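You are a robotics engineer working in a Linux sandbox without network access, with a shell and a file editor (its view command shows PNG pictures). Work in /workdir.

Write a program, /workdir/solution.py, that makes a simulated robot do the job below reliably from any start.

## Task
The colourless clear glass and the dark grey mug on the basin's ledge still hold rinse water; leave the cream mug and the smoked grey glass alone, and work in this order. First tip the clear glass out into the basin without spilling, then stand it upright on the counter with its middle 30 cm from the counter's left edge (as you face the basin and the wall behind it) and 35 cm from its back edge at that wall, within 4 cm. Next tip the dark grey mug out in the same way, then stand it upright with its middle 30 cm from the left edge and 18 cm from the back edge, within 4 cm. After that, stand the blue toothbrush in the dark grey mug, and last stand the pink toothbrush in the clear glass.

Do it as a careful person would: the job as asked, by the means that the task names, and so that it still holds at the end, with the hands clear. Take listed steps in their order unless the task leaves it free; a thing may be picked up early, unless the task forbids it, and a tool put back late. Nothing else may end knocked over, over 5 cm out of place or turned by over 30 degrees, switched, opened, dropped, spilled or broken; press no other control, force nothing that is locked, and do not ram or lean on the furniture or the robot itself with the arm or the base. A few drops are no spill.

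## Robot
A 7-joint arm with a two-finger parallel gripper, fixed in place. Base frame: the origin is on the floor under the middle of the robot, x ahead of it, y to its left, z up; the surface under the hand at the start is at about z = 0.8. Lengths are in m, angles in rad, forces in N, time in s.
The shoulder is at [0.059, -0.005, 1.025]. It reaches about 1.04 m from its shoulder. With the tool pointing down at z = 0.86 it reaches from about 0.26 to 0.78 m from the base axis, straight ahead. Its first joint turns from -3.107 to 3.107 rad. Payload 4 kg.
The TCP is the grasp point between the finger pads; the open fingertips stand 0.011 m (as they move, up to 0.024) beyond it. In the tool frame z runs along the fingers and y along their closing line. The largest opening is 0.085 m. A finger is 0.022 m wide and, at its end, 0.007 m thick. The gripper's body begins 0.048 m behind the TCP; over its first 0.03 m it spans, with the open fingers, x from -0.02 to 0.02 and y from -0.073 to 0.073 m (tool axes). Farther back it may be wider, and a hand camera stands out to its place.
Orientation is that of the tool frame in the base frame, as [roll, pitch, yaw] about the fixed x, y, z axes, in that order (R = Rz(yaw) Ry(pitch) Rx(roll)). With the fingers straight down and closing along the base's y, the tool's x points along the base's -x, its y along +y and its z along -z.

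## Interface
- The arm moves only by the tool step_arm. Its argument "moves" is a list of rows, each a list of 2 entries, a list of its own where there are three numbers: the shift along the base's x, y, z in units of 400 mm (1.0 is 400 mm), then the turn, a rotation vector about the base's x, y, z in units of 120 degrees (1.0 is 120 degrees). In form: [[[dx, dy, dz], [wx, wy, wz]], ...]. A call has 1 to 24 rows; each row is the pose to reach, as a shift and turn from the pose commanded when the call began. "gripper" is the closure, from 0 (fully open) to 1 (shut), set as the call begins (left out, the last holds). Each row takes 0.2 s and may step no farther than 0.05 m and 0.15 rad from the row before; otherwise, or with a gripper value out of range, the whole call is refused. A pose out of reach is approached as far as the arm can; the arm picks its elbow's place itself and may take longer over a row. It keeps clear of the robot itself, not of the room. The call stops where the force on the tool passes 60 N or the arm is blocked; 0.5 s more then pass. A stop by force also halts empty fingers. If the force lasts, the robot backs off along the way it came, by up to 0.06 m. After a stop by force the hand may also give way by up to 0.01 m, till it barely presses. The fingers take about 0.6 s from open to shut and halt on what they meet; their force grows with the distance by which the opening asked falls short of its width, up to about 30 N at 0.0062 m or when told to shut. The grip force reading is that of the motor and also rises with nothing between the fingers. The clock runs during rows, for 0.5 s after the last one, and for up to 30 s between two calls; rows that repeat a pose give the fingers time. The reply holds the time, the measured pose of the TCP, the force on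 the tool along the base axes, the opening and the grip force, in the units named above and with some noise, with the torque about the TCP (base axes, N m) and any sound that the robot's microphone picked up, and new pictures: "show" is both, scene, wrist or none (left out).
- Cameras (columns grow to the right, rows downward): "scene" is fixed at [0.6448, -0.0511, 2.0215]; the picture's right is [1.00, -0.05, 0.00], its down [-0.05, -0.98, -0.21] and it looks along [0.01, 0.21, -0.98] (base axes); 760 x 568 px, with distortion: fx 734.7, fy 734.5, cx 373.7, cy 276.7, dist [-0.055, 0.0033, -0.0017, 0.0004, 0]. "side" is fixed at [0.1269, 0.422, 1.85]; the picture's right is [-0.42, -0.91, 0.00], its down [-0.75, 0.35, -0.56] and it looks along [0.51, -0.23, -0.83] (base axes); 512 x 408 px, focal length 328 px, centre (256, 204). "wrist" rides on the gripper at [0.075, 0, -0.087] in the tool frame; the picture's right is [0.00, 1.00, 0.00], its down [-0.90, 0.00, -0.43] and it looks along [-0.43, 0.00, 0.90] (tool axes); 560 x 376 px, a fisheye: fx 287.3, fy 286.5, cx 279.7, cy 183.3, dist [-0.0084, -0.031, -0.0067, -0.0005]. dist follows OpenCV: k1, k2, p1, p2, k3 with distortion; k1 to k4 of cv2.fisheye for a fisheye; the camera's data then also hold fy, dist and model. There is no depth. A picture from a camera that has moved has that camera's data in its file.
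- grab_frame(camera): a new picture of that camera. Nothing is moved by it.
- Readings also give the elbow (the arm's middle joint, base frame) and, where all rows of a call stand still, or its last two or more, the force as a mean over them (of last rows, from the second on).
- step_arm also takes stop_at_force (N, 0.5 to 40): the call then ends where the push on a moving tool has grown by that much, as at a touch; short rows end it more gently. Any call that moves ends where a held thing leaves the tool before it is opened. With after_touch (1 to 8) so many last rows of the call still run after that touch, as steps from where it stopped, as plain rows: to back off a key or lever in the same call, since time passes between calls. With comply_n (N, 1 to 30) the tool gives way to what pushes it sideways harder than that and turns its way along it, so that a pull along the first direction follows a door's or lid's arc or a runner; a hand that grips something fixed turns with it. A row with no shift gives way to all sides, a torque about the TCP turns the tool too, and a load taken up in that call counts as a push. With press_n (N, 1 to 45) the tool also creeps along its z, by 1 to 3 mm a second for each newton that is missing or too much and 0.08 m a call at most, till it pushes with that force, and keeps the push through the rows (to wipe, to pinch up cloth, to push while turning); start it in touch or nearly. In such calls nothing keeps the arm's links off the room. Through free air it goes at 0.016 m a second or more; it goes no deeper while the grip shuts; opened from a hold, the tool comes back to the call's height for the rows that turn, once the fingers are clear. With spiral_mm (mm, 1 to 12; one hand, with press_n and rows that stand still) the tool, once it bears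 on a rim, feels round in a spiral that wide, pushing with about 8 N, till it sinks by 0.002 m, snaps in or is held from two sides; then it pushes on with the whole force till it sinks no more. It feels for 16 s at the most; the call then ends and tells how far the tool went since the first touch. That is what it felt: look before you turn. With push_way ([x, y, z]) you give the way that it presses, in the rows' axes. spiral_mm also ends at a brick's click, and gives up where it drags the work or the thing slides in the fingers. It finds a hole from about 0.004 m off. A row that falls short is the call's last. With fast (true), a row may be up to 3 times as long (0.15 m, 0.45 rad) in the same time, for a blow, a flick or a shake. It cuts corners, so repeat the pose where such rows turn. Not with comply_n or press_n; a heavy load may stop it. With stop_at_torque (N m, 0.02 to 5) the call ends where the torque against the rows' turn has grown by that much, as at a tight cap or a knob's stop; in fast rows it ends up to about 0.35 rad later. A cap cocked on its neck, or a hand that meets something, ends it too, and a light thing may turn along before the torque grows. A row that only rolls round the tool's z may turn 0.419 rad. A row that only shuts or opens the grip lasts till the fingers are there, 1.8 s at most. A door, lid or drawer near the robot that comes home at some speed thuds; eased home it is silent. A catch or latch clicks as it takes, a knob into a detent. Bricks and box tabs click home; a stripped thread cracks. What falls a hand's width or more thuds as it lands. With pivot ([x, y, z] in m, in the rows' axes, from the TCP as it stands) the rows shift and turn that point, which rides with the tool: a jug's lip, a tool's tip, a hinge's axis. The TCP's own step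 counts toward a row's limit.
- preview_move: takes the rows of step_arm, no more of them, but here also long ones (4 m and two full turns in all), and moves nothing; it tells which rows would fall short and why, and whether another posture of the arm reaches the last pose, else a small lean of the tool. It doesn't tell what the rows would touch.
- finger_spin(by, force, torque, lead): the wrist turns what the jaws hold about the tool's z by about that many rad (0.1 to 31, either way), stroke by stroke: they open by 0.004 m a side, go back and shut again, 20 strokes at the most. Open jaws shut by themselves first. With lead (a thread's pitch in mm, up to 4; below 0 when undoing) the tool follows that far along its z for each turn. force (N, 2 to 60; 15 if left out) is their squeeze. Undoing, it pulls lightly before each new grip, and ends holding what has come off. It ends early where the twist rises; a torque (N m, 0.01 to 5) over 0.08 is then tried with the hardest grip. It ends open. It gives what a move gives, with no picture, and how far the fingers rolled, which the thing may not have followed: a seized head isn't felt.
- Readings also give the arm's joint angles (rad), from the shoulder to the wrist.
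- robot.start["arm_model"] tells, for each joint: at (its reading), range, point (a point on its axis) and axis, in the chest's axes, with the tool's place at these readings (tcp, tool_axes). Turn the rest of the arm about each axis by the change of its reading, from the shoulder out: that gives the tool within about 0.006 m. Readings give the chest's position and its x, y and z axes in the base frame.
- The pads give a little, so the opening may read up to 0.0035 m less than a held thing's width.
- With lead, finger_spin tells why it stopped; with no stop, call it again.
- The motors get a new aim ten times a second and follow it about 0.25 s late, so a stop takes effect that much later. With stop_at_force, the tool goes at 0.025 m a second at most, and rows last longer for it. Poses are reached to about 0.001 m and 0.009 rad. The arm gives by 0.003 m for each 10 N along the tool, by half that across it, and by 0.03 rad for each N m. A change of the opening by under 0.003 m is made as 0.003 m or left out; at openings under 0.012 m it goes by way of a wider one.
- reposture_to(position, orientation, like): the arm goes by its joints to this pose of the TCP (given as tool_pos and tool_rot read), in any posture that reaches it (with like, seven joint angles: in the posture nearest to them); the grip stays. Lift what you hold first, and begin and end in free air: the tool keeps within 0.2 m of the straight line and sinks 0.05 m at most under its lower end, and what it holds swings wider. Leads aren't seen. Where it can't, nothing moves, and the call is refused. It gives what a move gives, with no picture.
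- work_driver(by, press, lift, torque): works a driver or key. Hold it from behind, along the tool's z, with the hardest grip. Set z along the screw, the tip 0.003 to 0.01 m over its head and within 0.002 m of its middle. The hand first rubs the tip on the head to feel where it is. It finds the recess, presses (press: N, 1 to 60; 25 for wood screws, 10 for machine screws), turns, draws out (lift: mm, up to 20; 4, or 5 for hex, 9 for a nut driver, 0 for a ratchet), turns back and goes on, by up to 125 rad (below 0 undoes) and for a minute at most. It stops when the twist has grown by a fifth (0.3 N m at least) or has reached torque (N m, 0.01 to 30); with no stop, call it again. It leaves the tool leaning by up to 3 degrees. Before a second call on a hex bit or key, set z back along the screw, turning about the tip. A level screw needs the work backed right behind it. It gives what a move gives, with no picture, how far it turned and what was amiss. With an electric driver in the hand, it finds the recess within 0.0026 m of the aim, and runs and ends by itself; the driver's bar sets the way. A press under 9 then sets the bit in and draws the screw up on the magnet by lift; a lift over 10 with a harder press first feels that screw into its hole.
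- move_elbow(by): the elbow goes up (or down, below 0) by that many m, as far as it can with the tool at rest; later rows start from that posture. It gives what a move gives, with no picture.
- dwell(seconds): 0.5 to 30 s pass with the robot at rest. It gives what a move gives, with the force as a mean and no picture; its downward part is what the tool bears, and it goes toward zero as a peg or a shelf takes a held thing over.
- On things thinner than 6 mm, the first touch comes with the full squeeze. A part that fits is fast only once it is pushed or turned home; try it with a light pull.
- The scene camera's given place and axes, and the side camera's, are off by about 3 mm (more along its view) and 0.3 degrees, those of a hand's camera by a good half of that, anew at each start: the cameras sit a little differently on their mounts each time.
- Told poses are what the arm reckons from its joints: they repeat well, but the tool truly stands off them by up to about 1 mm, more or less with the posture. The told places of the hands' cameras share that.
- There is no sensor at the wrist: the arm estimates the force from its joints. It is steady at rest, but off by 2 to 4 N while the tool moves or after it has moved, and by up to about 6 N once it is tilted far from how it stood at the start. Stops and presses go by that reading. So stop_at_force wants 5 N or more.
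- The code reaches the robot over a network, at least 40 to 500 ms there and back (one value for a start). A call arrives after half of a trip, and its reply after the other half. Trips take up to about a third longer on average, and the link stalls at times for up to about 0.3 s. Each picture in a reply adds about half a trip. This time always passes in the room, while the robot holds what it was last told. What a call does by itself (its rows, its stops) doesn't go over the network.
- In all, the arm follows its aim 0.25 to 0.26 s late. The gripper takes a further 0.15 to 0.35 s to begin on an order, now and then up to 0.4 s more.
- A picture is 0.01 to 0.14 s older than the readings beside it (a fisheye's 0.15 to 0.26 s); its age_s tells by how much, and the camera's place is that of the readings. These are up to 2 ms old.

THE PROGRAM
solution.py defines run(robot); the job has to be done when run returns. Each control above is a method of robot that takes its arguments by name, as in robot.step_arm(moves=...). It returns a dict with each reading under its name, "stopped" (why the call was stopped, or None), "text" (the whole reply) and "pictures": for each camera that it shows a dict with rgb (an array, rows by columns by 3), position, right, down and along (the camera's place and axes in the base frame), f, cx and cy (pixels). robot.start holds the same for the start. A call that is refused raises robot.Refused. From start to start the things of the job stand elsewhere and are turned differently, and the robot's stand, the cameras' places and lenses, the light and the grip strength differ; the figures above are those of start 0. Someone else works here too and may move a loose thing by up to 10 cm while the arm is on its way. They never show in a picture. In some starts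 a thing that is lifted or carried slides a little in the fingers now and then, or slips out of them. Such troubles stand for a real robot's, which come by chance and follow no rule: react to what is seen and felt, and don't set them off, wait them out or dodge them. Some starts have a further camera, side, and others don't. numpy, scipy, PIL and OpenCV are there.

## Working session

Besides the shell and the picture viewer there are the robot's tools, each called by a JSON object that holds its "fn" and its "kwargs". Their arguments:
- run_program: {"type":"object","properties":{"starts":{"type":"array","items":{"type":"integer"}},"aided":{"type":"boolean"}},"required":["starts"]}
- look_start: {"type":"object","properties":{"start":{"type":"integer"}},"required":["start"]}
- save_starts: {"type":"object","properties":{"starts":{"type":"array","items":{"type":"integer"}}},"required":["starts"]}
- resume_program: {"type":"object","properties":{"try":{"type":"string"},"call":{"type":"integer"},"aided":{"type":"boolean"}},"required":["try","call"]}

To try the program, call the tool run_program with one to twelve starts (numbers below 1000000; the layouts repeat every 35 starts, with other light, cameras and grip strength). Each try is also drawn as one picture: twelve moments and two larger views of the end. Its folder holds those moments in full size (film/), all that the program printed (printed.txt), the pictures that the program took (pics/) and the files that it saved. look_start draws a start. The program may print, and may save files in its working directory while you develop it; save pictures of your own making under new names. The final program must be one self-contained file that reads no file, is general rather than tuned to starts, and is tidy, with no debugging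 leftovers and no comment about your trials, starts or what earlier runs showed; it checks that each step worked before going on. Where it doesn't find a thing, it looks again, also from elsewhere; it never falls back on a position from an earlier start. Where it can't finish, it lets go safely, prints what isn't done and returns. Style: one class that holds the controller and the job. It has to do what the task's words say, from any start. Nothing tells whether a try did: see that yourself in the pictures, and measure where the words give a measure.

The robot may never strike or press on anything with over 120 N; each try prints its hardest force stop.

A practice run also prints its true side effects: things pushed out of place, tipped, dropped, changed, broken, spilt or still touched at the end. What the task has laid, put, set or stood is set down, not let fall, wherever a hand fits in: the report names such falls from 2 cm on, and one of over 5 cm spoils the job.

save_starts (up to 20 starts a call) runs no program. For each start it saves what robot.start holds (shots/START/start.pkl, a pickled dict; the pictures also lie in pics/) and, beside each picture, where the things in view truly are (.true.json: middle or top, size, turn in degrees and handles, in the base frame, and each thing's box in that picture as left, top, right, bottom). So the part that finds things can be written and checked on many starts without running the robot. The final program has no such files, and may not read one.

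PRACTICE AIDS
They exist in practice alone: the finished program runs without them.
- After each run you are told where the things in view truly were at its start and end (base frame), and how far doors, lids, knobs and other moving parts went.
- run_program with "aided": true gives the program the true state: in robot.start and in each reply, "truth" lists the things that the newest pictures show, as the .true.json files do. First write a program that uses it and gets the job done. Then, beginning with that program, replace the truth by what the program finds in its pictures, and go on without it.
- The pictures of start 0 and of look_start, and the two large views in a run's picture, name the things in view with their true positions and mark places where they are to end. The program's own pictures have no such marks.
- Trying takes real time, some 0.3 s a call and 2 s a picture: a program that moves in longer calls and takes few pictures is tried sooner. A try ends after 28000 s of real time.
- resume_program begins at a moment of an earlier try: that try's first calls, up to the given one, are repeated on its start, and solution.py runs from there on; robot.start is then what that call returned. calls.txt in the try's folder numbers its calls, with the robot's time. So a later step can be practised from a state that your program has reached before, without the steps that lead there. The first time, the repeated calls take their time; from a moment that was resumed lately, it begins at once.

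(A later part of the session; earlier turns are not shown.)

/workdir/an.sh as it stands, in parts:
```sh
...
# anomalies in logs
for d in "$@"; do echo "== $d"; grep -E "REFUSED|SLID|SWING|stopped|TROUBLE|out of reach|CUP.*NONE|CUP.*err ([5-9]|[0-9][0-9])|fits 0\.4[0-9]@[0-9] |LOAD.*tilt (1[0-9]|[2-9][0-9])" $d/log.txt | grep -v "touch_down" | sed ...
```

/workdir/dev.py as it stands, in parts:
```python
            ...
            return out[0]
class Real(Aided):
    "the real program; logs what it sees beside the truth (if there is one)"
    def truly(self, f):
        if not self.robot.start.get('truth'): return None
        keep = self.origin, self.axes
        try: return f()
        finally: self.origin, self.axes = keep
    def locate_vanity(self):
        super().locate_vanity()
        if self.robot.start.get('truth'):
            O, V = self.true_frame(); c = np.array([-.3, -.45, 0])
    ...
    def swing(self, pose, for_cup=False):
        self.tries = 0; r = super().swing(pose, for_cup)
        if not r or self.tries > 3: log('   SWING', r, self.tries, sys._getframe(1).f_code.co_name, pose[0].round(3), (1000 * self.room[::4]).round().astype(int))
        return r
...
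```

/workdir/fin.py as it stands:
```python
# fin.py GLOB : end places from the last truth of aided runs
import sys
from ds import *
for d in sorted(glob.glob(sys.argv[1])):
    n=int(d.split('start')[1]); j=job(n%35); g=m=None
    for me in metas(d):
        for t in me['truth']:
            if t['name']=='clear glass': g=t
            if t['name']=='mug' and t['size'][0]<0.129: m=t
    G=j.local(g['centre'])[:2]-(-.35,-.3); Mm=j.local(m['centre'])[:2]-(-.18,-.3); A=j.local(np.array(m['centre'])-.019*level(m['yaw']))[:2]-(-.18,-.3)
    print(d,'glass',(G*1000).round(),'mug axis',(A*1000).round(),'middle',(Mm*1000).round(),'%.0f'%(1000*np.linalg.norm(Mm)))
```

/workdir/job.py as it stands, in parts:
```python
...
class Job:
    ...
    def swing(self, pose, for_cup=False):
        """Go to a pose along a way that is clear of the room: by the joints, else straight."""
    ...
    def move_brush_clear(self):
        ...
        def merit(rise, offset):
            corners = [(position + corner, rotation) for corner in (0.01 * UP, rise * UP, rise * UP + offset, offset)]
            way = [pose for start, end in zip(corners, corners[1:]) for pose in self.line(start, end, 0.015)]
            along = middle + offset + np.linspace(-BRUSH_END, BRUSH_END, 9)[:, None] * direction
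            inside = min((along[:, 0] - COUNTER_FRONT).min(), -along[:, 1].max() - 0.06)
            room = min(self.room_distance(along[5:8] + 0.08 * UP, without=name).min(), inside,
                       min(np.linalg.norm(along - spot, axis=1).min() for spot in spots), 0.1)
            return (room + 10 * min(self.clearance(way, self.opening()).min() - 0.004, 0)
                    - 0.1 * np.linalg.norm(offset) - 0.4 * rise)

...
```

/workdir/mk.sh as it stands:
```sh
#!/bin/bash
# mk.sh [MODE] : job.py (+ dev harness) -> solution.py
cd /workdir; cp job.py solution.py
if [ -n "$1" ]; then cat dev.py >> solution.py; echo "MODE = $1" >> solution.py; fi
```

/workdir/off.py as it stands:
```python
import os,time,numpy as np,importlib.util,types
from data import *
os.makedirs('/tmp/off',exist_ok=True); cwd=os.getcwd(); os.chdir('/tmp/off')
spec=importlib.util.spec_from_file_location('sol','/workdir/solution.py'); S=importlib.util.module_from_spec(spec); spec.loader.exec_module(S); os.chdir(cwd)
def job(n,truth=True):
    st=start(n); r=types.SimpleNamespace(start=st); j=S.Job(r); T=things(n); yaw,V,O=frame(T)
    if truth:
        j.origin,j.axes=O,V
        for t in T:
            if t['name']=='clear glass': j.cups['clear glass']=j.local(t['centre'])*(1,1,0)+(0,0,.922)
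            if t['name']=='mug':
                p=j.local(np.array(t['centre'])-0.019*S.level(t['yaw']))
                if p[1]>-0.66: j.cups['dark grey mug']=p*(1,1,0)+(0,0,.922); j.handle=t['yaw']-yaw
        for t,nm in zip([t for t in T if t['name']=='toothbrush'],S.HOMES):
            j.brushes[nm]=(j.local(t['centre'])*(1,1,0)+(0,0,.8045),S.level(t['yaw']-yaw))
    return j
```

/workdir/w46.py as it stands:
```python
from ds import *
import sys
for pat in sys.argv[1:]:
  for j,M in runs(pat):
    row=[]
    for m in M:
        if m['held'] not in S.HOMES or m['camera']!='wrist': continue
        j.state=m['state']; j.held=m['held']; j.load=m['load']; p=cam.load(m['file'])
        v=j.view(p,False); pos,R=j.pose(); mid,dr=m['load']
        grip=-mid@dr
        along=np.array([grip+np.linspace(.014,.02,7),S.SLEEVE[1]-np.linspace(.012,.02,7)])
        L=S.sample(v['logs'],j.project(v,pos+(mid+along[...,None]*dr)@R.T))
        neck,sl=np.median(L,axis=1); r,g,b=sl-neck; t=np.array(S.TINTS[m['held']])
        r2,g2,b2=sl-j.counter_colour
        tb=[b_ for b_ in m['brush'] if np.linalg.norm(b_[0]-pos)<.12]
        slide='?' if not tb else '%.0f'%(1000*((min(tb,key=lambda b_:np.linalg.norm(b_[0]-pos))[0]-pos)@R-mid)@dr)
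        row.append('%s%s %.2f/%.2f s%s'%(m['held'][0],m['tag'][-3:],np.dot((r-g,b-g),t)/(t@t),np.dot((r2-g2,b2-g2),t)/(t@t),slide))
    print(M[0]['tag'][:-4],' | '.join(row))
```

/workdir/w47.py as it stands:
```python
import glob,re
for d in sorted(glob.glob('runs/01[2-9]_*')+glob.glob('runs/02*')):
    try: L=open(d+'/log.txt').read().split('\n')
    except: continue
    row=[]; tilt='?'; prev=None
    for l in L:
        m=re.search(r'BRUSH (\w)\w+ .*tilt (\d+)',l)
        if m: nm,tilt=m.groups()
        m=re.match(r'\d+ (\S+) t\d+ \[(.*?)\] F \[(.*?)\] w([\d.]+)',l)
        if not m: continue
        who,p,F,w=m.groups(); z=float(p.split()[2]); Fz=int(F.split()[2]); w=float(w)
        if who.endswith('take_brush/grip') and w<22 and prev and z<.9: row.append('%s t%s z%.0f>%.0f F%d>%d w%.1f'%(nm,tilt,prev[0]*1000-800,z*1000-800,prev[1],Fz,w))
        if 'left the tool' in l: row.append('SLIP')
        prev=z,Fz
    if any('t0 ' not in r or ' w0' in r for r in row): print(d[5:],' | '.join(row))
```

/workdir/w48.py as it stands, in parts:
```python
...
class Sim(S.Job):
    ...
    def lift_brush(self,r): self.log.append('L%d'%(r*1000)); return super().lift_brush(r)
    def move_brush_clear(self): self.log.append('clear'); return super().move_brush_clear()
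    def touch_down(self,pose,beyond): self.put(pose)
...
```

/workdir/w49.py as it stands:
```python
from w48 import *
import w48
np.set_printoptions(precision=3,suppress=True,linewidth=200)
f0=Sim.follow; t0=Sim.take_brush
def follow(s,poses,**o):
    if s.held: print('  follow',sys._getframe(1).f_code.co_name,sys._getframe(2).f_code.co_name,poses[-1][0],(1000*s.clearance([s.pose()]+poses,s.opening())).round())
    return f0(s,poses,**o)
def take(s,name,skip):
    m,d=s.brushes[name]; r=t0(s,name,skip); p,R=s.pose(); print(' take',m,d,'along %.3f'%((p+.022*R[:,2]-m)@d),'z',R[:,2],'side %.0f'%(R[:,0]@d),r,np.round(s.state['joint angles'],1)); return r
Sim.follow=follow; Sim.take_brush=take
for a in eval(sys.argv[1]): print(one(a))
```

```bash
cd /workdir && sed -i 's/ - 0.4 \* rise)/ - 0.7 * rise)/' job.py && ./mk.sh && python w49.py "[(17,4,S.BLUE),(3,4,S.BLUE),(3,0,S.BLUE)]" | cut -c1-170; sed -i "s/    def move_brush_clear(self): self.log.append('clear'); return super().move_brush_clear()/    def move_brush_clear(self): self.log.append('clear'); return super().move_brush_clear()\n    def lay_brush_down(self): self.log+=['OVER']*int(self.pose()[0][2]>.9); return super().lay_brush_down()/" w48.py; OMP_NUM_THREADS=1 timeout 1500 python w48.py 0 6
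```

```text
 take [-0.303 -0.369  0.804] [-0.938 -0.348  0.   ] along -0.065 z [ 0.254 -0.087 -0.963] side -1 False [ 0.4  1.1  0.   0.8  0.2  1.  -0.1]
  follow glide shift [-0.469 -0.404  0.935] [12.  9.  7.  6.  5.  4.  3.  2.  3. 12. 10.  8.  8.  9. 10. 11. 12. 14. 15. 16. 17. 18. 19. 19. 17. 17. 18. 19. 22. 27. 29.]
 take [-0.525 -0.429  0.805] [-0.938 -0.348  0.   ] along 0.032 z [ 0. -0. -1.] side 1 True [ 0.5  0.5  0.2  2.  -0.2  0.7 -2.9]
  follow lift_brush lift_brush [-0.555 -0.44   0.878] [46. 44. 42. 41. 39. 37.]
((17, 4, 'blue toothbrush'), True, 'clear L55 AT', 2)
 take [-0.285 -0.398  0.804] [0.964 0.264 0.   ] along 0.075 z [ 0.289 -0.268 -0.919] side 1 False [ 0.5  1.3  0.   0.4  0.4  1.3 -0.3]
  follow glide shift [-0.263 -0.347  0.838] [ 4.  3.  3.  8. 13. 18. 22. 17.]
 take [-0.328 -0.373  0.805] [0.964 0.264 0.   ] along -0.070 z [ 0.777 -0.024 -0.629] side 1 False [ 0.7  0.8  0.   2.1 -0.9 -0.7  0.7]
  follow glide shift [-0.462 -0.402  0.835] [13. 12. 11. 18. 25. 31. 34. 34.]
 take [-0.377 -0.386  0.805] [ 0.964  0.264 -0.   ] along -0.065 z [ 0.567  0.155 -0.809] side 1 False [ 0.5  0.6  0.   2.2 -0.4 -0.3  0.2]
  follow glide shift [-0.501 -0.42   0.835] [24. 26. 25. 33. 34. 34. 34. 34.]
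 take [-0.425 -0.399  0.805] [ 0.964  0.264 -0.   ] along -0.065 z [-0. -0. -1.] side -1 False [ 0.4  0.7 -0.1  1.6  0.1  0.8  2.9]
  follow glide shift [-0.687 -0.531  0.835] [17. 16. 17. 20. 26. 25. 23. 19. 13.  8.  8.  8.  7. 10. 14. 21. 24. 27. 30. 32. 35. 38. 41.]
 take [-0.624 -0.514  0.805] [ 0.964  0.264 -0.   ] along 0.032 z [-0. -0. -1.] side 1 True [ 0.3  0.5  0.   2.1  0.   0.6 -0. ]
  follow lift_brush lift_brush [-0.593 -0.505  0.878] [34. 35. 38. 43. 50. 58.]
((3, 4, 'blue toothbrush'), True, 'straight noIK clear noIK clear clear clear noIK L55 AT', 3)
 take [-0.376 -0.393  0.804] [0.951 0.309 0.   ] along -0.066 z [ 0.559  0.182 -0.809] side 1 False [ 0.4  0.6  0.   2.2 -0.2 -0.3  0.1]
  follow glide shift [-0.541 -0.417  0.835] [18. 20. 19. 29. 32. 36. 35. 32. 28. 26. 19.]
 take [-0.466 -0.393  0.805] [ 0.951  0.309 -0.   ] along -0.030 z [-0. -0. -1.] side 1 False [ 0.5  0.7  0.   1.6  0.   0.8 -0.1]
  follow glide shift [-0.657 -0.565  0.835] [17. 18. 19. 15. 10.  6.  2.  2.  7. 11. 16. 20. 20. 25. 30. 36. 44. 51. 56. 61. 66. 71. 77.]
 take [-0.629 -0.556  0.805] [ 0.951  0.309 -0.   ] along 0.032 z [-0. -0. -1.] side 1 True [0.2 0.5 0.  2.1 0.  0.5 0.1]
  follow lift_brush lift_brush [-0.598 -0.546  0.878] [65. 66. 68. 71. 75. 81.]
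((3, 0, 'blue toothbrush'), True, 'clear noIK noIK clear L55 AT', 2)
[('L55 AT', 335), ('clear L55 AT', 44), ('L55 L100 AT', 15), ('LEAN L55 L100 AT', 7), ('straight noIK L55 AT', 5), ('clear noIK L55 AT', 4), ('clear OVER L55 AT', 2), ('clear noIK noIK clear L55 AT', 1), ('clear noIK noIK noIK L55 AT', 1), ('clear noIK noIK L55 AT', 1), ('straight noIK clear noIK clear clear clear noIK L55 AT', 1), ('LEAN L55 AT', 1), ('straight noIK L55 L100 noIK straight AT', 1), ('there is no room for the hand at the blue toothbrush', 1), ('L55 L100 noIK straight AT', 1)]
((3, 0, 'blue toothbrush'), True, 'clear noIK noIK clear L55 AT', 2)
((18, 0, 'blue toothbrush'), True, 'clear L55 AT', -10)
((33, 0, 'blue toothbrush'), True, 'clear L55 AT', -10)
((12, 1, 'blue toothbrush'), True, 'clear L55 AT', 1)
((11, 2, 'blue toothbrush'), True, 'clear L55 AT', 2)
((1, 3, 'blue toothbrush'), True, 'clear L55 AT', -4)
((29, 3, 'blue toothbrush'), True, 'clear L55 AT', 1)
((3, 4, 'blue toothbrush'), True, 'straight noIK clear noIK clear clear clear noIK L55 AT', 3)
((17, 4, 'blue toothbrush'), True, 'clear OVER L55 AT', 2)
((3, 5, 'blue toothbrush'), False, 'there is no room for the hand at the blue toothbrush', 1000)
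((21, 5, 'blue toothbrush'), True, 'clear noIK L55 AT', -1)
```

```bash
cd /workdir; awk 'length>120{print FILENAME": "FNR}' job.py; python - <<'E'
s=open('dev.py').read()
s=s.replace('''        self.tries = 0; r = super().swing(pose, for_cup)''','''        self.tries = 0; r = super().swing(pose, for_cup)''')
s=s.replace("class Real(Aided):\n","class Real(Aided):\n    tries = 0\n")
open('dev.py','w').write(s)
E
./mk.sh Real; sed -n '/def brush_grips/,/def put_brush_back/p' job.py
```

```text
    def brush_grips(self, name):
        """Ways to pinch a brush that leave the hand room, the best first, as (pose, by the neck).

        On the counter, the thin neck is held well only by upright fingers whose tips touch the counter.
        """
        middle, direction = self.brushes[name]
        standing = direction[2] > STANDING
        down = unit(direction * direction[2] - UP)
        shut = self.hand_balls(0.01)
        grips = []
        for along, lean, roll, side in itertools.product(
                (0.032, 0.02, 0.044, 0.055, -0.01, -0.03, -0.05, -0.065, 0.075),
                (0, 12, -12, 24, -24, 36, -36, 48, -48), (0, 10, -10, 20, -20), (1, -1)):
            across = np.cross(down, direction)
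            rotation = (turn(direction, roll) @ turn(across, -lean)
                        @ np.c_[side * direction, side * across, down])
            position = middle + along * direction - (self.fingertip(0.01) - 0.009) * rotation[:, 2]
            lowest = (position[2] + shut[:, :3] @ rotation[2] - shut[:, 3]).min()
            position = position + max(COUNTER - 0.002 - lowest, 0) / rotation[2, 2] * rotation[:, 2]
            way = [(position - back * rotation[:, 2], rotation) for back in (0, 0.02, 0.05, 0.09)]
            room = self.clearance(way, NARROW, without=name).min()
            by_neck = side == 1 and NECK[0] < along < NECK[1] and -13 < lean < 25 and roll == 0
            if room > 0.002 and self.spare_reach((position + 0.1 * standing * UP, rotation)) > 0:
                cost = max(0.015 - room, 0) / 0.01 + abs(lean) / 40 + abs(roll) / 12
                if by_neck:
                    cost += abs(along - 0.032) / 0.04 + 3 * (lean != 0 and not standing)
                else:
                    cost += 2.5 if along < SLEEVE[1] else 4.5
                grips.append((cost, way[0], by_neck))
        return [grip[1:] for grip in sorted(grips, key=lambda grip: grip[0])]

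    def holds_brush(self):
        if self.held and not 0.004 < self.opening() < 0.022:
            self.brushes[self.held] = self.pose()[0] * (1, 1, 0) + COUNTER * UP, level(0)
            self.held = None
        return self.held is not None

    def take_brush(self, name, skip):
        """Pinch a brush, passing over the first ways; True if it is then held by the neck."""
        grips = (grip for grip in self.brush_grips(name) if self.postures(grip[0]))
        (position, rotation), by_neck = next(itertools.islice(grips, skip, None), ((None, None), None))
        if position is None:
            raise RuntimeError(f"there is no room for the hand at the {name}")
        inward = rotation[:, 2]
        self.grip(NARROW)
        if not (self.swing((position - 0.09 * inward + 0.06 * UP, rotation))
                and self.glide((position - 0.06 * inward, rotation), stride=0.02)
                and not self.brush_has_moved(name)):
            return False
        self.glide((position - 0.03 * inward, rotation), stride=0.015)
        self.glide((position, rotation), stride=0.004, stop_at_force=7)
        if np.linalg.norm(self.pose()[0] - position) > 0.005:
            return False
        self.grip(0)
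        middle, direction = self.brushes[name]
        flat = np.array([1, 0, 1])
        self.held = name
        self.load = (middle - self.pose()[0]) @ rotation * flat, unit(direction @ rotation * flat)
        if not self.holds_brush():
            self.grip(NARROW)
            return False
        return by_neck

    def move_brush_clear(self):
        """Draw the held brush to where there is room round its neck, over the cups if need be; lay it down."""
        name, (position, rotation) = self.held, self.pose()
        middle, direction = self.brushes[name]
        spots = self.spots.values()

        def merit(rise, offset):
            corners = [(position + corner, rotation) for corner in (0.01 * UP, rise * UP, rise * UP + offset, offset)]
            way = [pose for start, end in zip(corners, corners[1:]) for pose in self.line(start, end, 0.015)]
            along = middle + offset + np.linspace(-BRUSH_END, BRUSH_END, 9)[:, None] * direction
            inside = min((along[:, 0] - COUNTER_FRONT).min(), -along[:, 1].max() - 0.06)
            room = min(self.room_distance(along[5:8] + 0.08 * UP, without=name).min(), inside,
                       min(np.linalg.norm(along - spot, axis=1).min() for spot in spots), 0.1)
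            return (room + 10 * min(self.clearance(way, self.opening()).min() - 0.004, 0)
                    - 0.1 * np.linalg.norm(offset) - 0.7 * rise)

        moves = [(rise, length * level(heading)) for rise in (0.012, 0.11)
                 for length in (0.05, 0.09, 0.13, 0.17, 0.23) for heading in range(0, 360, 15)]
        rise, offset = max(moves, key=lambda move: merit(*move))
        self.shift(rise * UP, rise * UP + offset, stride=0.012)
        self.lay_brush_down()

    def lay_brush_down(self):
        if self.holds_brush():
            position, rotation = self.pose()
            balls = self.hand_balls(self.opening())
            lowest = (position[2] + balls[:, :3] @ rotation[2] - balls[:, 3]).min()
            self.touch_down((position + (COUNTER - lowest - 0.002) * UP, rotation), beyond=0.001)
            position, rotation = self.pose()
            self.brushes[self.held] = position + rotation @ self.load[0], rotation @ self.load[1]
            self.held = None
        self.grip(NARROW)

    def brush_pose(self, butt, heading, lean):
        """The tool's pose that puts the held brush's butt at a point, leaning along a heading."""
        middle, direction = self.load
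        rotation = attitude(heading, lean - np.degrees(np.arctan2(direction[2], direction[0])))
        return butt - rotation @ (middle - BRUSH_END * direction), rotation

    def lift_brush(self, rise):
        """Raise the held brush, edging away from whatever is near."""
        position, rotation = self.pose()
        asides = [np.zeros(3)] + [0.3 * rise * level(heading) for heading in range(0, 360, 45)]
        ways = [self.line((position, rotation), (position + rise * UP + aside, rotation), 0.012) for aside in asides]
        return self.follow(max(ways, key=lambda way: np.minimum(self.clearance(way, self.opening()), 0.025).mean()))

    def put_brush_in(self, home):
        """Carry the held brush round the basin to a cup and stand it in there, head up."""
        name, foot = self.held, self.cups[home]
        heading = self.bearing(foot)
        ahead, left = level(heading), level(heading + 90)
        front = np.array([BASIN_FRONT - 0.14, foot[1], COUNTER + 0.08]), self.brush_pose(foot, heading, 90)[1]
        butt = foot - 0.195 * ahead + 0.052 * left + 0.15 * UP  # clear of the glass even if the brush slides
        before = self.brush_pose(butt, self.bearing(butt), 45)
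        lifted = self.shift(0.1 * UP, stride=0.012) if self.brushes[name][1][2] > STANDING else self.lift_brush(0.055)
        if lifted and not self.joint_way(front):  # hemmed in, so turn it above the cups and the basin
            lifted = self.lift_brush(0.1)
        if not (lifted and self.swing(front) and self.swing(before) and self.holds_brush()) or self.brush_has_slid():
            return
        if self.see_cup(home, [self.look()], foot) is None or not self.cup_in_place(home):
            return
        foot, rim, lean = self.cups[home], CUPS[home]["heights"][-1], 25
        above, entry, rest = (self.brush_pose(foot + offset, heading, lean) for offset in (
            (rim + 0.035) * UP, (rim + 0.012) * UP, (CUP_FLOOR + 0.004) * UP - 0.015 * ahead))
        if (not self.glide(above) or self.cup_has_moved(home) or self.brush_has_slid()
                or not self.glide(entry, stride=0.01)):
            return
        self.glide(rest, stride=0.005, stop_at_force=6)
        position, rotation = self.pose()
        if position[2] < rest[0][2] + 0.015 and not self.cup_has_moved(home) and self.holds_brush():
            self.brushes[name] = position + rotation @ self.load[0], rotation @ self.load[1]
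            self.grip(NARROW)
            self.held = None
            self.shift(-0.05 * rotation[:, 2], -0.09 * rotation[:, 2] + 0.06 * UP, stride=0.015)

    def put_brush_back(self):
```

{"fn": "run_program", "kwargs": {"starts": [3,17,18,1,6,25,931399,191532,50,87,106,52], "aided": true}}

```text
start 3: the program ran to its end; ended at 476 s after 312 calls; force stops 0; side effects: none; picture: runs/031_start3/film.png
truly, at the start (base frame, m): clear glass middle [0.922, 0.149, 0.965], turned -177.0 degrees; basin middle [0.781, -0.05, 0.861], turned -90.0 degrees; left counter top top [0.73, 0.36, 0.8], turned -90.0 degrees; mug middle [0.947, 0.013, 0.966], turned -40.0 degrees; toothbrush middle [0.624, 0.227, 0.808], turned 18.0 degrees; toothbrush middle [0.431, 0.259, 0.808], turned 70.0 degrees
truly, at the end (base frame, m): clear glass middle [0.631, 0.32, 0.843], turned -151.0 degrees; basin middle [0.781, -0.05, 0.861], turned -90.0 degrees; left counter top top [0.73, 0.36, 0.8], turned -90.0 degrees; mug middle [0.837, 0.312, 0.844], turned -28.0 degrees; toothbrush middle [0.847, 0.329, 0.882], turned 25.0 degrees; toothbrush middle [0.654, 0.333, 0.889], turned 31.0 degrees; hairbrush middle [0.526, 0.563, 0.82], turned -42.0 degrees
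truly, parts that move: tap lever turns from 0 (shut) to 24 (open) degrees: -0 at the start, -0 to -0 on the way, -0 at the end; pop-up plug slides from 0 (shut) to 11 (open) mm: -0 at the start, -0 to -0 on the way, -0 at the end; tap heat collar turns from -45 (shut) to 45 (open) degrees: -33 at the start, -33 to -33 on the way, -33 at the end
The job is done.

start 17: the program ran to its end; ended at 562 s after 265 calls; force stops 0; side effects: none; picture: runs/031_start17/film.png
truly, at the start (base frame, m): clear glass middle [0.942, 0.091, 0.965], turned 178.0 degrees; basin middle [0.781, -0.1, 0.861], turned -90.0 degrees; left counter top top [0.73, 0.31, 0.8], turned -90.0 degrees; mug middle [0.947, -0.037, 0.966], turned -40.0 degrees; toothbrush middle [0.617, 0.167, 0.808], turned 173.0 degrees; toothbrush middle [0.403, 0.349, 0.808], turned 4.0 degrees
truly, at the end (base frame, m): clear glass middle [0.64, 0.27, 0.843], turned -154.0 degrees; basin middle [0.781, -0.1, 0.861], turned -90.0 degrees; left counter top top [0.73, 0.31, 0.8], turned -90.0 degrees; mug middle [0.836, 0.258, 0.844], turned -36.0 degrees; toothbrush middle [0.848, 0.276, 0.882], turned 18.0 degrees; toothbrush middle [0.665, 0.281, 0.889], turned 27.0 degrees; hairbrush middle [0.526, 0.513, 0.82], turned -42.0 degrees
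truly, parts that move: tap lever turns from 0 (shut) to 24 (open) degrees: -0 at the start, -0 to -0 on the way, -0 at the end; pop-up plug slides from 0 (shut) to 11 (open) mm: -0 at the start, -0 to -0 on the way, -0 at the end; tap heat collar turns from -45 (shut) to 45 (open) degrees: -33 at the start, -33 to -33 on the way, -33 at the end
The job is done.

start 18: the program ran to its end; ended at 385 s after 235 calls; force stops 0; side effects: none; picture: runs/031_start18/film.png
truly, at the start (base frame, m): clear glass middle [0.937, 0.063, 0.965], turned -90.0 degrees; basin middle [0.781, -0.1, 0.861], turned -90.0 degrees; left counter top top [0.73, 0.31, 0.8], turned -90.0 degrees; mug middle [0.947, -0.037, 0.966], turned -40.0 degrees; toothbrush middle [0.488, 0.11, 0.808], turned -10.0 degrees; toothbrush middle [0.399, 0.275, 0.808], turned 105.0 degrees
truly, at the end (base frame, m): clear glass middle [0.648, 0.267, 0.843], turned -29.0 degrees; basin middle [0.781, -0.1, 0.861], turned -90.0 degrees; left counter top top [0.73, 0.31, 0.8], turned -90.0 degrees; mug middle [0.836, 0.268, 0.844], turned -37.0 degrees; toothbrush middle [0.848, 0.285, 0.882], turned 20.0 degrees; toothbrush middle [0.673, 0.277, 0.889], turned 27.0 degrees; hairbrush middle [0.526, 0.513, 0.82], turned -42.0 degrees
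truly, parts that move: tap lever turns from 0 (shut) to 24 (open) degrees: -0 at the start, -0 to -0 on the way, -0 at the end; pop-up plug slides from 0 (shut) to 11 (open) mm: -0 at the start, -0 to -0 on the way, -0 at the end; tap heat collar turns from -45 (shut) to 45 (open) degrees: -33 at the start, -33 to -33 on the way, -33 at the end
The job is done.

start 1: the program ran to its end; ended at 430 s after 229 calls; force stops 0; side effects: none; picture: runs/031_start1/film.png
truly, at the start (base frame, m): clear glass middle [0.937, 0.063, 0.965], turned -90.0 degrees; basin middle [0.781, -0.1, 0.861], turned -90.0 degrees; left counter top top [0.73, 0.31, 0.8], turned -90.0 degrees; mug middle [0.947, -0.037, 0.966], turned -40.0 degrees; toothbrush middle [0.603, 0.21, 0.808], turned 179.0 degrees; toothbrush middle [0.402, 0.191, 0.808], turned -23.0 degrees
truly, at the end (base frame, m): clear glass middle [0.644, 0.273, 0.843], turned -27.0 degrees; basin middle [0.781, -0.1, 0.861], turned -90.0 degrees; left counter top top [0.73, 0.31, 0.8], turned -90.0 degrees; mug middle [0.836, 0.262, 0.844], turned -37.0 degrees; toothbrush middle [0.845, 0.283, 0.882], turned 19.0 degrees; toothbrush middle [0.669, 0.283, 0.889], turned 28.0 degrees; hairbrush middle [0.526, 0.513, 0.82], turned -42.0 degrees
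truly, parts that move: tap lever turns from 0 (shut) to 24 (open) degrees: -0 at the start, -0 to -0 on the way, -0 at the end; tap heat collar turns from -45 (shut) to 45 (open) degrees: -33 at the start, -33 to -33 on the way, -33 at the end; pop-up plug slides from 0 (shut) to 11 (open) mm: -0 at the start, -0 to -0 on the way, -0 at the end
The job is done.

start 6: the program ran to its end; ended at 474 s after 293 calls; force stops 0; side effects: none; picture: runs/031_start6/film.png
truly, at the start (base frame, m): clear glass middle [0.937, 0.063, 0.965], turned -90.0 degrees; basin middle [0.781, -0.1, 0.861], turned -90.0 degrees; left counter top top [0.73, 0.31, 0.8], turned -90.0 degrees; mug middle [0.947, -0.037, 0.966], turned -40.0 degrees; toothbrush middle [0.559, 0.173, 0.808], turned 1.0 degrees; toothbrush middle [0.398, 0.325, 0.808], turned -3.0 degrees
truly, at the end (base frame, m): clear glass middle [0.647, 0.265, 0.843], turned -30.0 degrees; basin middle [0.781, -0.1, 0.861], turned -90.0 degrees; left counter top top [0.73, 0.31, 0.8], turned -90.0 degrees; mug middle [0.838, 0.264, 0.844], turned -37.0 degrees; toothbrush middle [0.85, 0.282, 0.882], turned 24.0 degrees; toothbrush middle [0.673, 0.273, 0.889], turned 24.0 degrees; hairbrush middle [0.526, 0.513, 0.82], turned -42.0 degrees; top left vanity drawer middle [0.4, 0.36, 0.678], slid to 0.0 (shut 0.0, open 0.465)
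truly, parts that move: tap lever turns from 0 (shut) to 24 (open) degrees: -0 at the start, -0 to -0 on the way, -0 at the end; pop-up plug slides from 0 (shut) to 11 (open) mm: -0 at the start, -0 to -0 on the way, -0 at the end; top left vanity drawer slides from 0 (shut) to 465 (open) mm: 0 at the start, 0 to 0 on the way, 0 at the end; tap heat collar turns from -45 (shut) to 45 (open) degrees: -33 at the start, -33 to -33 on the way, -33 at the end; second left vanity drawer slides from 0 (shut) to 465 (open) mm: 0 at the start, 0 to 0 on the way, 0 at the end; third left vanity drawer slides from 0 (shut) to 465 (open) mm: 0 at the start, 0 to 0 on the way, 0 at the end
The job is done.

start 25: the program ran to its end; ended at 403 s after 243 calls; force stops 0; side effects: none; picture: runs/031_start25/film.png
truly, at the start (base frame, m): clear glass middle [0.937, 0.063, 0.965], turned -90.0 degrees; basin middle [0.781, -0.1, 0.861], turned -90.0 degrees; left counter top top [0.73, 0.31, 0.8], turned -90.0 degrees; mug middle [0.947, -0.037, 0.966], turned -40.0 degrees; toothbrush middle [0.538, 0.099, 0.808], turned -108.0 degrees; toothbrush middle [0.414, 0.241, 0.808], turned -91.0 degrees
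truly, at the end (base frame, m): clear glass middle [0.65, 0.265, 0.843], turned -29.0 degrees; basin middle [0.781, -0.1, 0.861], turned -90.0 degrees; left counter top top [0.73, 0.31, 0.8], turned -90.0 degrees; mug middle [0.838, 0.265, 0.844], turned -37.0 degrees; toothbrush middle [0.851, 0.28, 0.882], turned 21.0 degrees; toothbrush middle [0.675, 0.276, 0.889], turned 26.0 degrees; hairbrush middle [0.526, 0.513, 0.82], turned -42.0 degrees
truly, parts that move: tap lever turns from 0 (shut) to 24 (open) degrees: -0 at the start, -0 to -0 on the way, -0 at the end; pop-up plug slides from 0 (shut) to 11 (open) mm: -0 at the start, -0 to -0 on the way, -0 at the end; tap heat collar turns from -45 (shut) to 45 (open) degrees: -33 at the start, -33 to -33 on the way, -33 at the end
The job is done.

start 931399: the program ran to its end; ended at 362 s after 222 calls; force stops 0; side effects: none; picture: runs/031_start931399/film.png
truly, at the start (base frame, m): clear glass middle [0.944, 0.208, 0.965], turned -128.0 degrees; basin middle [0.781, 0.0, 0.861], turned -90.0 degrees; left counter top top [0.73, 0.41, 0.8], turned -90.0 degrees; mug middle [0.947, 0.063, 0.966], turned -40.0 degrees; toothbrush middle [0.503, 0.295, 0.808], turned -147.0 degrees; toothbrush middle [0.375, 0.341, 0.808], turned 95.0 degrees
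truly, at the end (base frame, m): clear glass middle [0.632, 0.372, 0.843], turned -122.0 degrees; basin middle [0.781, 0.0, 0.861], turned -90.0 degrees; left counter top top [0.73, 0.41, 0.8], turned -90.0 degrees; mug middle [0.839, 0.364, 0.844], turned -25.0 degrees; toothbrush middle [0.848, 0.38, 0.882], turned 26.0 degrees; toothbrush middle [0.655, 0.386, 0.889], turned 35.0 degrees; hairbrush middle [0.526, 0.613, 0.82], turned -42.0 degrees
truly, parts that move: tap lever turns from 0 (shut) to 24 (open) degrees: -0 at the start, -0 to -0 on the way, -0 at the end; pop-up plug slides from 0 (shut) to 11 (open) mm: -0 at the start, -0 to -0 on the way, -0 at the end; tap heat collar turns from -45 (shut) to 45 (open) degrees: -33 at the start, -33 to -33 on the way, -33 at the end
The job is done.

start 191532: the program ran to its end; ended at 413 s after 235 calls; force stops 0; side effects: none; picture: runs/031_start191532/film.png
truly, at the start (base frame, m): clear glass middle [0.937, 0.113, 0.965], turned -90.0 degrees; basin middle [0.781, -0.05, 0.861], turned -90.0 degrees; left counter top top [0.73, 0.36, 0.8], turned -90.0 degrees; mug middle [0.947, 0.013, 0.966], turned -40.0 degrees; toothbrush middle [0.482, 0.195, 0.808], turned -37.0 degrees; toothbrush middle [0.361, 0.31, 0.808], turned 101.0 degrees
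truly, at the end (base frame, m): clear glass middle [0.641, 0.309, 0.843], turned -29.0 degrees; basin middle [0.781, -0.05, 0.861], turned -90.0 degrees; left counter top top [0.73, 0.36, 0.8], turned -90.0 degrees; mug middle [0.835, 0.323, 0.844], turned -28.0 degrees; toothbrush middle [0.844, 0.342, 0.882], turned 27.0 degrees; toothbrush middle [0.665, 0.322, 0.889], turned 30.0 degrees; hairbrush middle [0.526, 0.563, 0.82], turned -42.0 degrees
truly, parts that move: tap lever turns from 0 (shut) to 24 (open) degrees: -0 at the start, -0 to -0 on the way, -0 at the end; pop-up plug slides from 0 (shut) to 11 (open) mm: -0 at the start, -0 to -0 on the way, -0 at the end; tap heat collar turns from -45 (shut) to 45 (open) degrees: -33 at the start, -33 to -33 on the way, -33 at the end
The job is done.

start 50: the program ran to its end; ended at 380 s after 228 calls; force stops 0; side effects: none; picture: runs/031_start50/film.png
truly, at the start (base frame, m): clear glass middle [0.988, -0.141, 0.965], turned -80.0 degrees; basin middle [0.831, -0.35, 0.861], turned -90.0 degrees; left counter top top [0.78, 0.06, 0.8], turned -90.0 degrees; mug middle [0.997, -0.287, 0.966], turned -40.0 degrees; toothbrush middle [0.576, -0.077, 0.808], turned -168.0 degrees; toothbrush middle [0.408, -0.083, 0.808], turned 87.0 degrees
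truly, at the end (base frame, m): clear glass middle [0.702, 0.021, 0.843], turned -68.0 degrees; basin middle [0.831, -0.35, 0.861], turned -90.0 degrees; left counter top top [0.78, 0.06, 0.8], turned -90.0 degrees; mug middle [0.886, 0.006, 0.844], turned -46.0 degrees; toothbrush middle [0.9, 0.021, 0.882], turned 1.0 degrees; toothbrush middle [0.728, 0.024, 0.889], turned 0.0 degrees; hairbrush middle [0.576, 0.263, 0.82], turned -42.0 degrees
truly, parts that move: pop-up plug slides from 0 (shut) to 11 (open) mm: -0 at the start, -0 to -0 on the way, -0 at the end; tap lever turns from 0 (shut) to 24 (open) degrees: -0 at the start, -0 to -0 on the way, -0 at the end; tap heat collar turns from -45 (shut) to 45 (open) degrees: -33 at the start, -33 to -33 on the way, -33 at the end
The job is done.

start 87: the program ran to its end; ended at 381 s after 235 calls; force stops 0; side effects: none; picture: runs/031_start87/film.png
truly, at the start (base frame, m): clear glass middle [0.942, 0.091, 0.965], turned 178.0 degrees; basin middle [0.781, -0.1, 0.861], turned -90.0 degrees; left counter top top [0.73, 0.31, 0.8], turned -90.0 degrees; mug middle [0.947, -0.037, 0.966], turned -40.0 degrees; toothbrush middle [0.617, 0.167, 0.808], turned 173.0 degrees; toothbrush middle [0.403, 0.349, 0.808], turned 4.0 degrees
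truly, at the end (base frame, m): clear glass middle [0.643, 0.271, 0.843], turned -153.0 degrees; basin middle [0.781, -0.1, 0.861], turned -90.0 degrees; left counter top top [0.73, 0.31, 0.8], turned -90.0 degrees; mug middle [0.837, 0.259, 0.844], turned -38.0 degrees; toothbrush middle [0.848, 0.277, 0.882], turned 18.0 degrees; toothbrush middle [0.668, 0.281, 0.889], turned 27.0 degrees; hairbrush middle [0.526, 0.513, 0.82], turned -42.0 degrees; top left vanity drawer middle [0.4, 0.36, 0.678], slid to 0.0 (shut 0.0, open 0.465)
truly, parts that move: tap lever turns from 0 (shut) to 24 (open) degrees: -0 at the start, -0 to -0 on the way, -0 at the end; top left vanity drawer slides from 0 (shut) to 465 (open) mm: 0 at the start, 0 to 0 on the way, 0 at the end; second left vanity drawer slides from 0 (shut) to 465 (open) mm: 0 at the start, 0 to 0 on the way, 0 at the end; pop-up plug slides from 0 (shut) to 11 (open) mm: -0 at the start, -0 to -0 on the way, -0 at the end; tap heat collar turns from -45 (shut) to 45 (open) degrees: -33 at the start, -33 to -33 on the way, -33 at the end
The job is done.

start 106: the program ran to its end; ended at 513 s after 285 calls; force stops 0; side effects: none; picture: runs/031_start106/film.png
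truly, at the start (base frame, m): clear glass middle [0.937, 0.063, 0.965], turned -90.0 degrees; basin middle [0.781, -0.1, 0.861], turned -90.0 degrees; left counter top top [0.73, 0.31, 0.8], turned -90.0 degrees; mug middle [0.947, -0.037, 0.966], turned -40.0 degrees; toothbrush middle [0.603, 0.21, 0.808], turned 179.0 degrees; toothbrush middle [0.402, 0.191, 0.808], turned -23.0 degrees
truly, at the end (base frame, m): clear glass middle [0.647, 0.265, 0.843], turned -37.0 degrees; basin middle [0.781, -0.1, 0.861], turned -90.0 degrees; left counter top top [0.73, 0.31, 0.8], turned -90.0 degrees; mug middle [0.836, 0.267, 0.844], turned -34.0 degrees; toothbrush middle [0.847, 0.283, 0.882], turned 20.0 degrees; toothbrush middle [0.671, 0.277, 0.889], turned 26.0 degrees; hairbrush middle [0.526, 0.513, 0.82], turned -42.0 degrees; top left vanity drawer middle [0.4, 0.36, 0.678], slid to 0.0 (shut 0.0, open 0.465)
truly, parts that move: tap lever turns from 0 (shut) to 24 (open) degrees: -0 at the start, -0 to -0 on the way, -0 at the end; pop-up plug slides from 0 (shut) to 11 (open) mm: -0 at the start, -0 to -0 on the way, -0 at the end; top left vanity drawer slides from 0 (shut) to 465 (open) mm: 0 at the start, 0 to 0 on the way, 0 at the end; tap heat collar turns from -45 (shut) to 45 (open) degrees: -33 at the start, -33 to -33 on the way, -33 at the end
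The job is done.

start 52: the program ran to its end; ended at 377 s after 235 calls; force stops 0; side effects: none; picture: runs/031_start52/film.png
truly, at the start (base frame, m): clear glass middle [0.942, 0.091, 0.965], turned 178.0 degrees; basin middle [0.781, -0.1, 0.861], turned -90.0 degrees; left counter top top [0.73, 0.31, 0.8], turned -90.0 degrees; mug middle [0.947, -0.037, 0.966], turned -40.0 degrees; toothbrush middle [0.617, 0.167, 0.808], turned 173.0 degrees; toothbrush middle [0.403, 0.349, 0.808], turned 4.0 degrees
truly, at the end (base frame, m): clear glass middle [0.647, 0.263, 0.843], turned -158.0 degrees; basin middle [0.781, -0.1, 0.861], turned -90.0 degrees; left counter top top [0.73, 0.31, 0.8], turned -90.0 degrees; mug middle [0.839, 0.265, 0.844], turned -34.0 degrees; toothbrush middle [0.85, 0.283, 0.882], turned 20.0 degrees; toothbrush middle [0.672, 0.273, 0.889], turned 26.0 degrees; hairbrush middle [0.526, 0.513, 0.82], turned -42.0 degrees
truly, parts that move: tap lever turns from 0 (shut) to 24 (open) degrees: -0 at the start, -0 to -0 on the way, -0 at the end; pop-up plug slides from 0 (shut) to 11 (open) mm: -0 at the start, -0 to -0 on the way, -0 at the end; tap heat collar turns from -45 (shut) to 45 (open) degrees: -33 at the start, -33 to -33 on the way, -33 at the end
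The job is done.
```

```bash
cd /workdir && sed -i "s#glob.glob('runs/01\[2-9\]_\*')+glob.glob('runs/02\*')#glob.glob(__import__('sys').argv[1])#; s/    if any('t0 ' not in r or ' w0' in r for r in row): print/    print/" w47.py && python w47.py 'runs/031_*'; for f in runs/031_*/log.txt; do echo "== $f"; grep -E "SWING False.*(put_brush|take_brush|genexpr)|SLID|REFUSED|TROUBLE|NONE|left the tool|out of reach" $f | cut -c1-170; done; python fin.py 'runs/031_*'; python w46.py 'runs/031_*' | sed 's/ [0-9.]*\// /g'
```

```text
031_start1 b t0 z24>24 F3>3 w11.8 | p t0 z24>24 F1>3 w9.6
031_start106 b t0 z24>25 F2>3 w11.9 | p t0 z24>24 F5>5 w9.6 | p t0 z24>24 F2>3 w9.6
031_start17 b t0 z26>27 F4>6 w9.3 | SLIP | b t11 z24>24 F1>2 w9.6 | p t0 z24>24 F3>4 w9.6
031_start18 b t0 z25>25 F5>5 w13.7 | b t11 z25>25 F3>4 w9.7 | p t0 z25>25 F2>2 w9.7
031_start191532 b t0 z23>24 F1>1 w14.0 | b t0 z23>23 F1>1 w9.5 | p t0 z23>24 F0>1 w9.5
031_start25 b t0 z26>26 F4>4 w14.5 | SLIP | b t0 z23>24 F3>4 w9.5 | p t0 z24>24 F1>1 w9.5
031_start3 b t0 z26>26 F5>6 w14.3 | b t11 z24>24 F3>4 w15.1 | b t0 z24>24 F1>2 w0.0 | b t11 z24>24 F3>2 w9.6 | SLIP | b t0 z26>27 F3>6 w12.5 | SLIP | b t0 z24>24 F1>5 w9.6 | p t0 z24>24 F0>3 w9.6
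031_start50 b t0 z24>24 F2>3 w9.9 | p t0 z24>24 F1>2 w9.6
031_start52 b t0 z26>27 F4>5 w9.6 | p t0 z24>25 F3>6 w9.6
031_start6 b t0 z24>24 F4>6 w0.0 | b t0 z26>27 F7>9 w14.4 | b t0 z24>24 F2>4 w9.6 | SLIP | b t0 z24>24 F1>3 w9.6 | p t0 z24>24 F2>3 w9.6 | SLIP | p t0 z24>24 F1>6 w9.6
031_start87 b t0 z26>27 F1>3 w9.5 | p t0 z24>24 F2>2 w9.5
031_start931399 b t0 z24>24 F2>3 w9.9 | p t0 z24>24 F0>1 w9.1
== runs/031_start1/log.txt
   BRUSH blue 2 NONE [0.0, 0.0]
== runs/031_start106/log.txt
   BRUSH blue 2 NONE [0.0, 0.0]
== runs/031_start17/log.txt
   BRUSH blue 2 NONE []
148 put_brush_in t348 [-0.463 -0.282  0.931] F [ 2 -3  7] w0.0 q [ 0.5  0.8  0.   1.1 -0.   1.4 -0.2] ez1.33 ['stopped: the held thing left the tool; the commanded pose i
   SWING False 1 put_brush_in [-0.299 -0.282  1.069] [52 50 51 43 44 49 49 45 43]
   BRUSH blue 2 NONE [0.0, 0.0]
== runs/031_start18/log.txt
== runs/031_start191532/log.txt
== runs/031_start25/log.txt
134 move_brush_clear/shift/glide t247 [-0.504 -0.401  0.836] F [-1  1  0] w0.0 q [ 0.6  0.8  0.1  1.4  0.2  1.2 -2.5] ez1.31 ['stopped in row 8: the held thing left the t
== runs/031_start3/log.txt
188 put_brush_in t317 [-0.576 -0.483  0.883] F [0 0 0] w0.0 q [ 0.3  0.4 -0.   1.9  0.   0.8 -0. ] ez1.41 ['stopped: the held thing left the tool; the commanded pose is n
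   SWING False 1 put_brush_in [-0.577 -0.301  0.88 ] [52 54 55 56 57 47 43 42 41]
204 move_brush_clear/shift/glide t338 [-0.595 -0.526  0.836] F [ 0 -1  0] w0.0 q [ 0.3  0.7 -0.   1.7  0.   1.1  0. ] ez1.35 ['stopped in row 6: the held thing left the t
== runs/031_start50/log.txt
   BRUSH pink 2 NONE [0.8, 0.35]
== runs/031_start52/log.txt
   BRUSH blue 2 NONE []
== runs/031_start6/log.txt
   BRUSH blue 2 NONE [0.0, 0.54]
170 put_brush_in t313 [-0.577 -0.297  0.88 ] F [1 1 0] w0.0 q [ 0.6  0.5  0.   1.7  0.   0.9 -0.3] ez1.39 ['stopped: the held thing left the tool; the commanded pose is n
   SWING False 1 put_brush_in [-0.577 -0.297  0.88 ] [52 52 52 52 53 53 53 53 49]
226 put_brush_in/lift_brush t387 [-0.571 -0.246  0.878] F [0 0 0] w0.0 q [ 0.7  0.6 -0.   1.6  0.   0.9 -0.8] ez1.37 ['stopped in row 5: the held thing left the tool; the
== runs/031_start87/log.txt
   BRUSH blue 2 NONE []
== runs/031_start931399/log.txt
runs/031_start1 glass [-6.  3.] mug axis [1. 3.] middle [16. -8.] 18
runs/031_start106 glass [-3. -5.] mug axis [0. 8.] middle [16. -3.] 16
runs/031_start17 glass [-10.  -0.] mug axis [ 1. -1.] middle [ 16. -12.] 20
runs/031_start18 glass [-2. -3.] mug axis [1. 9.] middle [16. -2.] 16
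runs/031_start191532 glass [ -9. -11.] mug axis [-2. 12.] middle [15.  3.] 15
runs/031_start25 glass [ 0. -5.] mug axis [3. 6.] middle [18. -5.] 19
runs/031_start3 glass [-19.   0.] mug axis [0. 1.] middle [17. -8.] 19
runs/031_start50 glass [2. 1.] mug axis [ 3. -0.] middle [ 16. -14.] 21
runs/031_start52 glass [-3. -7.] mug axis [3. 6.] middle [19. -5.] 20
runs/031_start6 glass [-3. -5.] mug axis [3. 5.] middle [18. -6.] 19
runs/031_start87 glass [-7.  1.] mug axis [2. 1.] middle [ 17. -11.] 20
runs/031_start931399 glass [-18.   2.] mug axis [2. 2.] middle [19. -6.] 20
031_start1 b176 1.24 s0 | b178 1.24 s0 | b181 0.85 s0 | b184 0.87 s1 | b188 1.12 s-0 | p219 1.02 s1 | p222 0.97 s1 | p225 0.88 s0 | p227 0.89 s0 | p231 0.84 s1
031_start106 b174 1.26 s0 | b176 1.26 s1 | b180 0.87 s1 | b182 0.88 s1 | b186 1.04 s1 | p217 1.02 s1 | p219 1.00 s1 | p279 1.01 s-0 | p281 1.02 s-0 | p284 0.89 s-0 | p286 0.89 s-0 | p291 0.86 s-0
031_start17 b217 1.25 s-2 | b219 1.25 s-2 | b222 0.91 s-2 | b224 0.90 s-2 | b229 1.11 s-2 | p260 1.00 s-0 | p262 1.01 s-0 | p265 0.89 s-1 | p267 0.90 s-1 | p272 0.86 s-0
031_start18 b180 1.25 s-1 | b182 1.24 s-1 | b185 0.86 s-2 | b187 0.88 s-2 | b192 1.11 s-2 | p224 0.97 s-2 | p226 0.97 s-2 | p229 0.87 s-4 | p231 0.86 s-4 | p235 0.82 s-3
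031_start191532 b180 1.31 s2 | b182 1.31 s2 | b185 0.91 s3 | b188 0.91 s3 | b192 1.13 s3 | p225 1.05 s1 | p227 1.07 s0 | p230 0.94 s1 | p232 0.95 s1 | p236 0.90 s0
031_start25 b188 1.23 s2 | b190 1.28 s1 | b194 0.94 s2 | b196 0.91 s2 | b200 1.08 s1 | p232 0.98 s2 | p234 1.05 s2 | p237 0.88 s2 | p239 0.89 s2 | p243 0.87 s2
031_start3 b262 1.39 s0 | b264 1.41 s0 | b267 0.92 s0 | b269 0.91 s-1 | b273 1.14 s-0 | p305 1.01 s-0 | p307 1.01 s-0 | p310 0.88 s-3 | p312 0.91 s-3 | p317 0.87 s-3
031_start50 b173 1.33 s2 | b175 1.33 s2 | b178 0.90 s2 | b180 0.90 s2 | b185 1.09 s2 | p216 1.05 s-1 | p219 1.05 s-1 | p222 0.88 s-0 | p224 0.86 s-0 | p228 0.83 s-1
031_start52 b179 1.13 s-1 | b182 1.14 s-1 | b185 1.05 s-1 | b187 1.07 s-1 | b191 1.34 s-1 | p221 0.98 s-2 | p223 1.01 s-2 | p227 0.88 s-2 | p229 0.91 s-2 | p233 0.86 s-2
031_start6 b226 1.25 s-1 | b228 1.20 s-1 | b231 0.93 s-1 | b233 0.93 s-1 | b238 1.14 s-2 | p286 1.00 s-1 | p288 0.97 s-1 | p291 0.87 s-1 | p293 0.88 s-1 | p297 0.86 s-0
031_start87 b183 1.15 s3 | b185 1.15 s3 | b188 1.05 s2 | b191 1.04 s2 | b195 1.32 s6 | p224 1.03 s0 | p226 1.00 s0 | p229 0.93 s0 | p232 0.90 s0 | p236 0.88 s-0
031_start931399 b166 1.40 s2 | b168 1.39 s2 | b171 0.94 s2 | b173 0.92 s2 | b178 1.08 s1 | p210 1.02 s-2 | p212 1.02 s-2 | p216 0.86 s-3 | p218 0.93 s-3 | p222 0.85 s-3
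```

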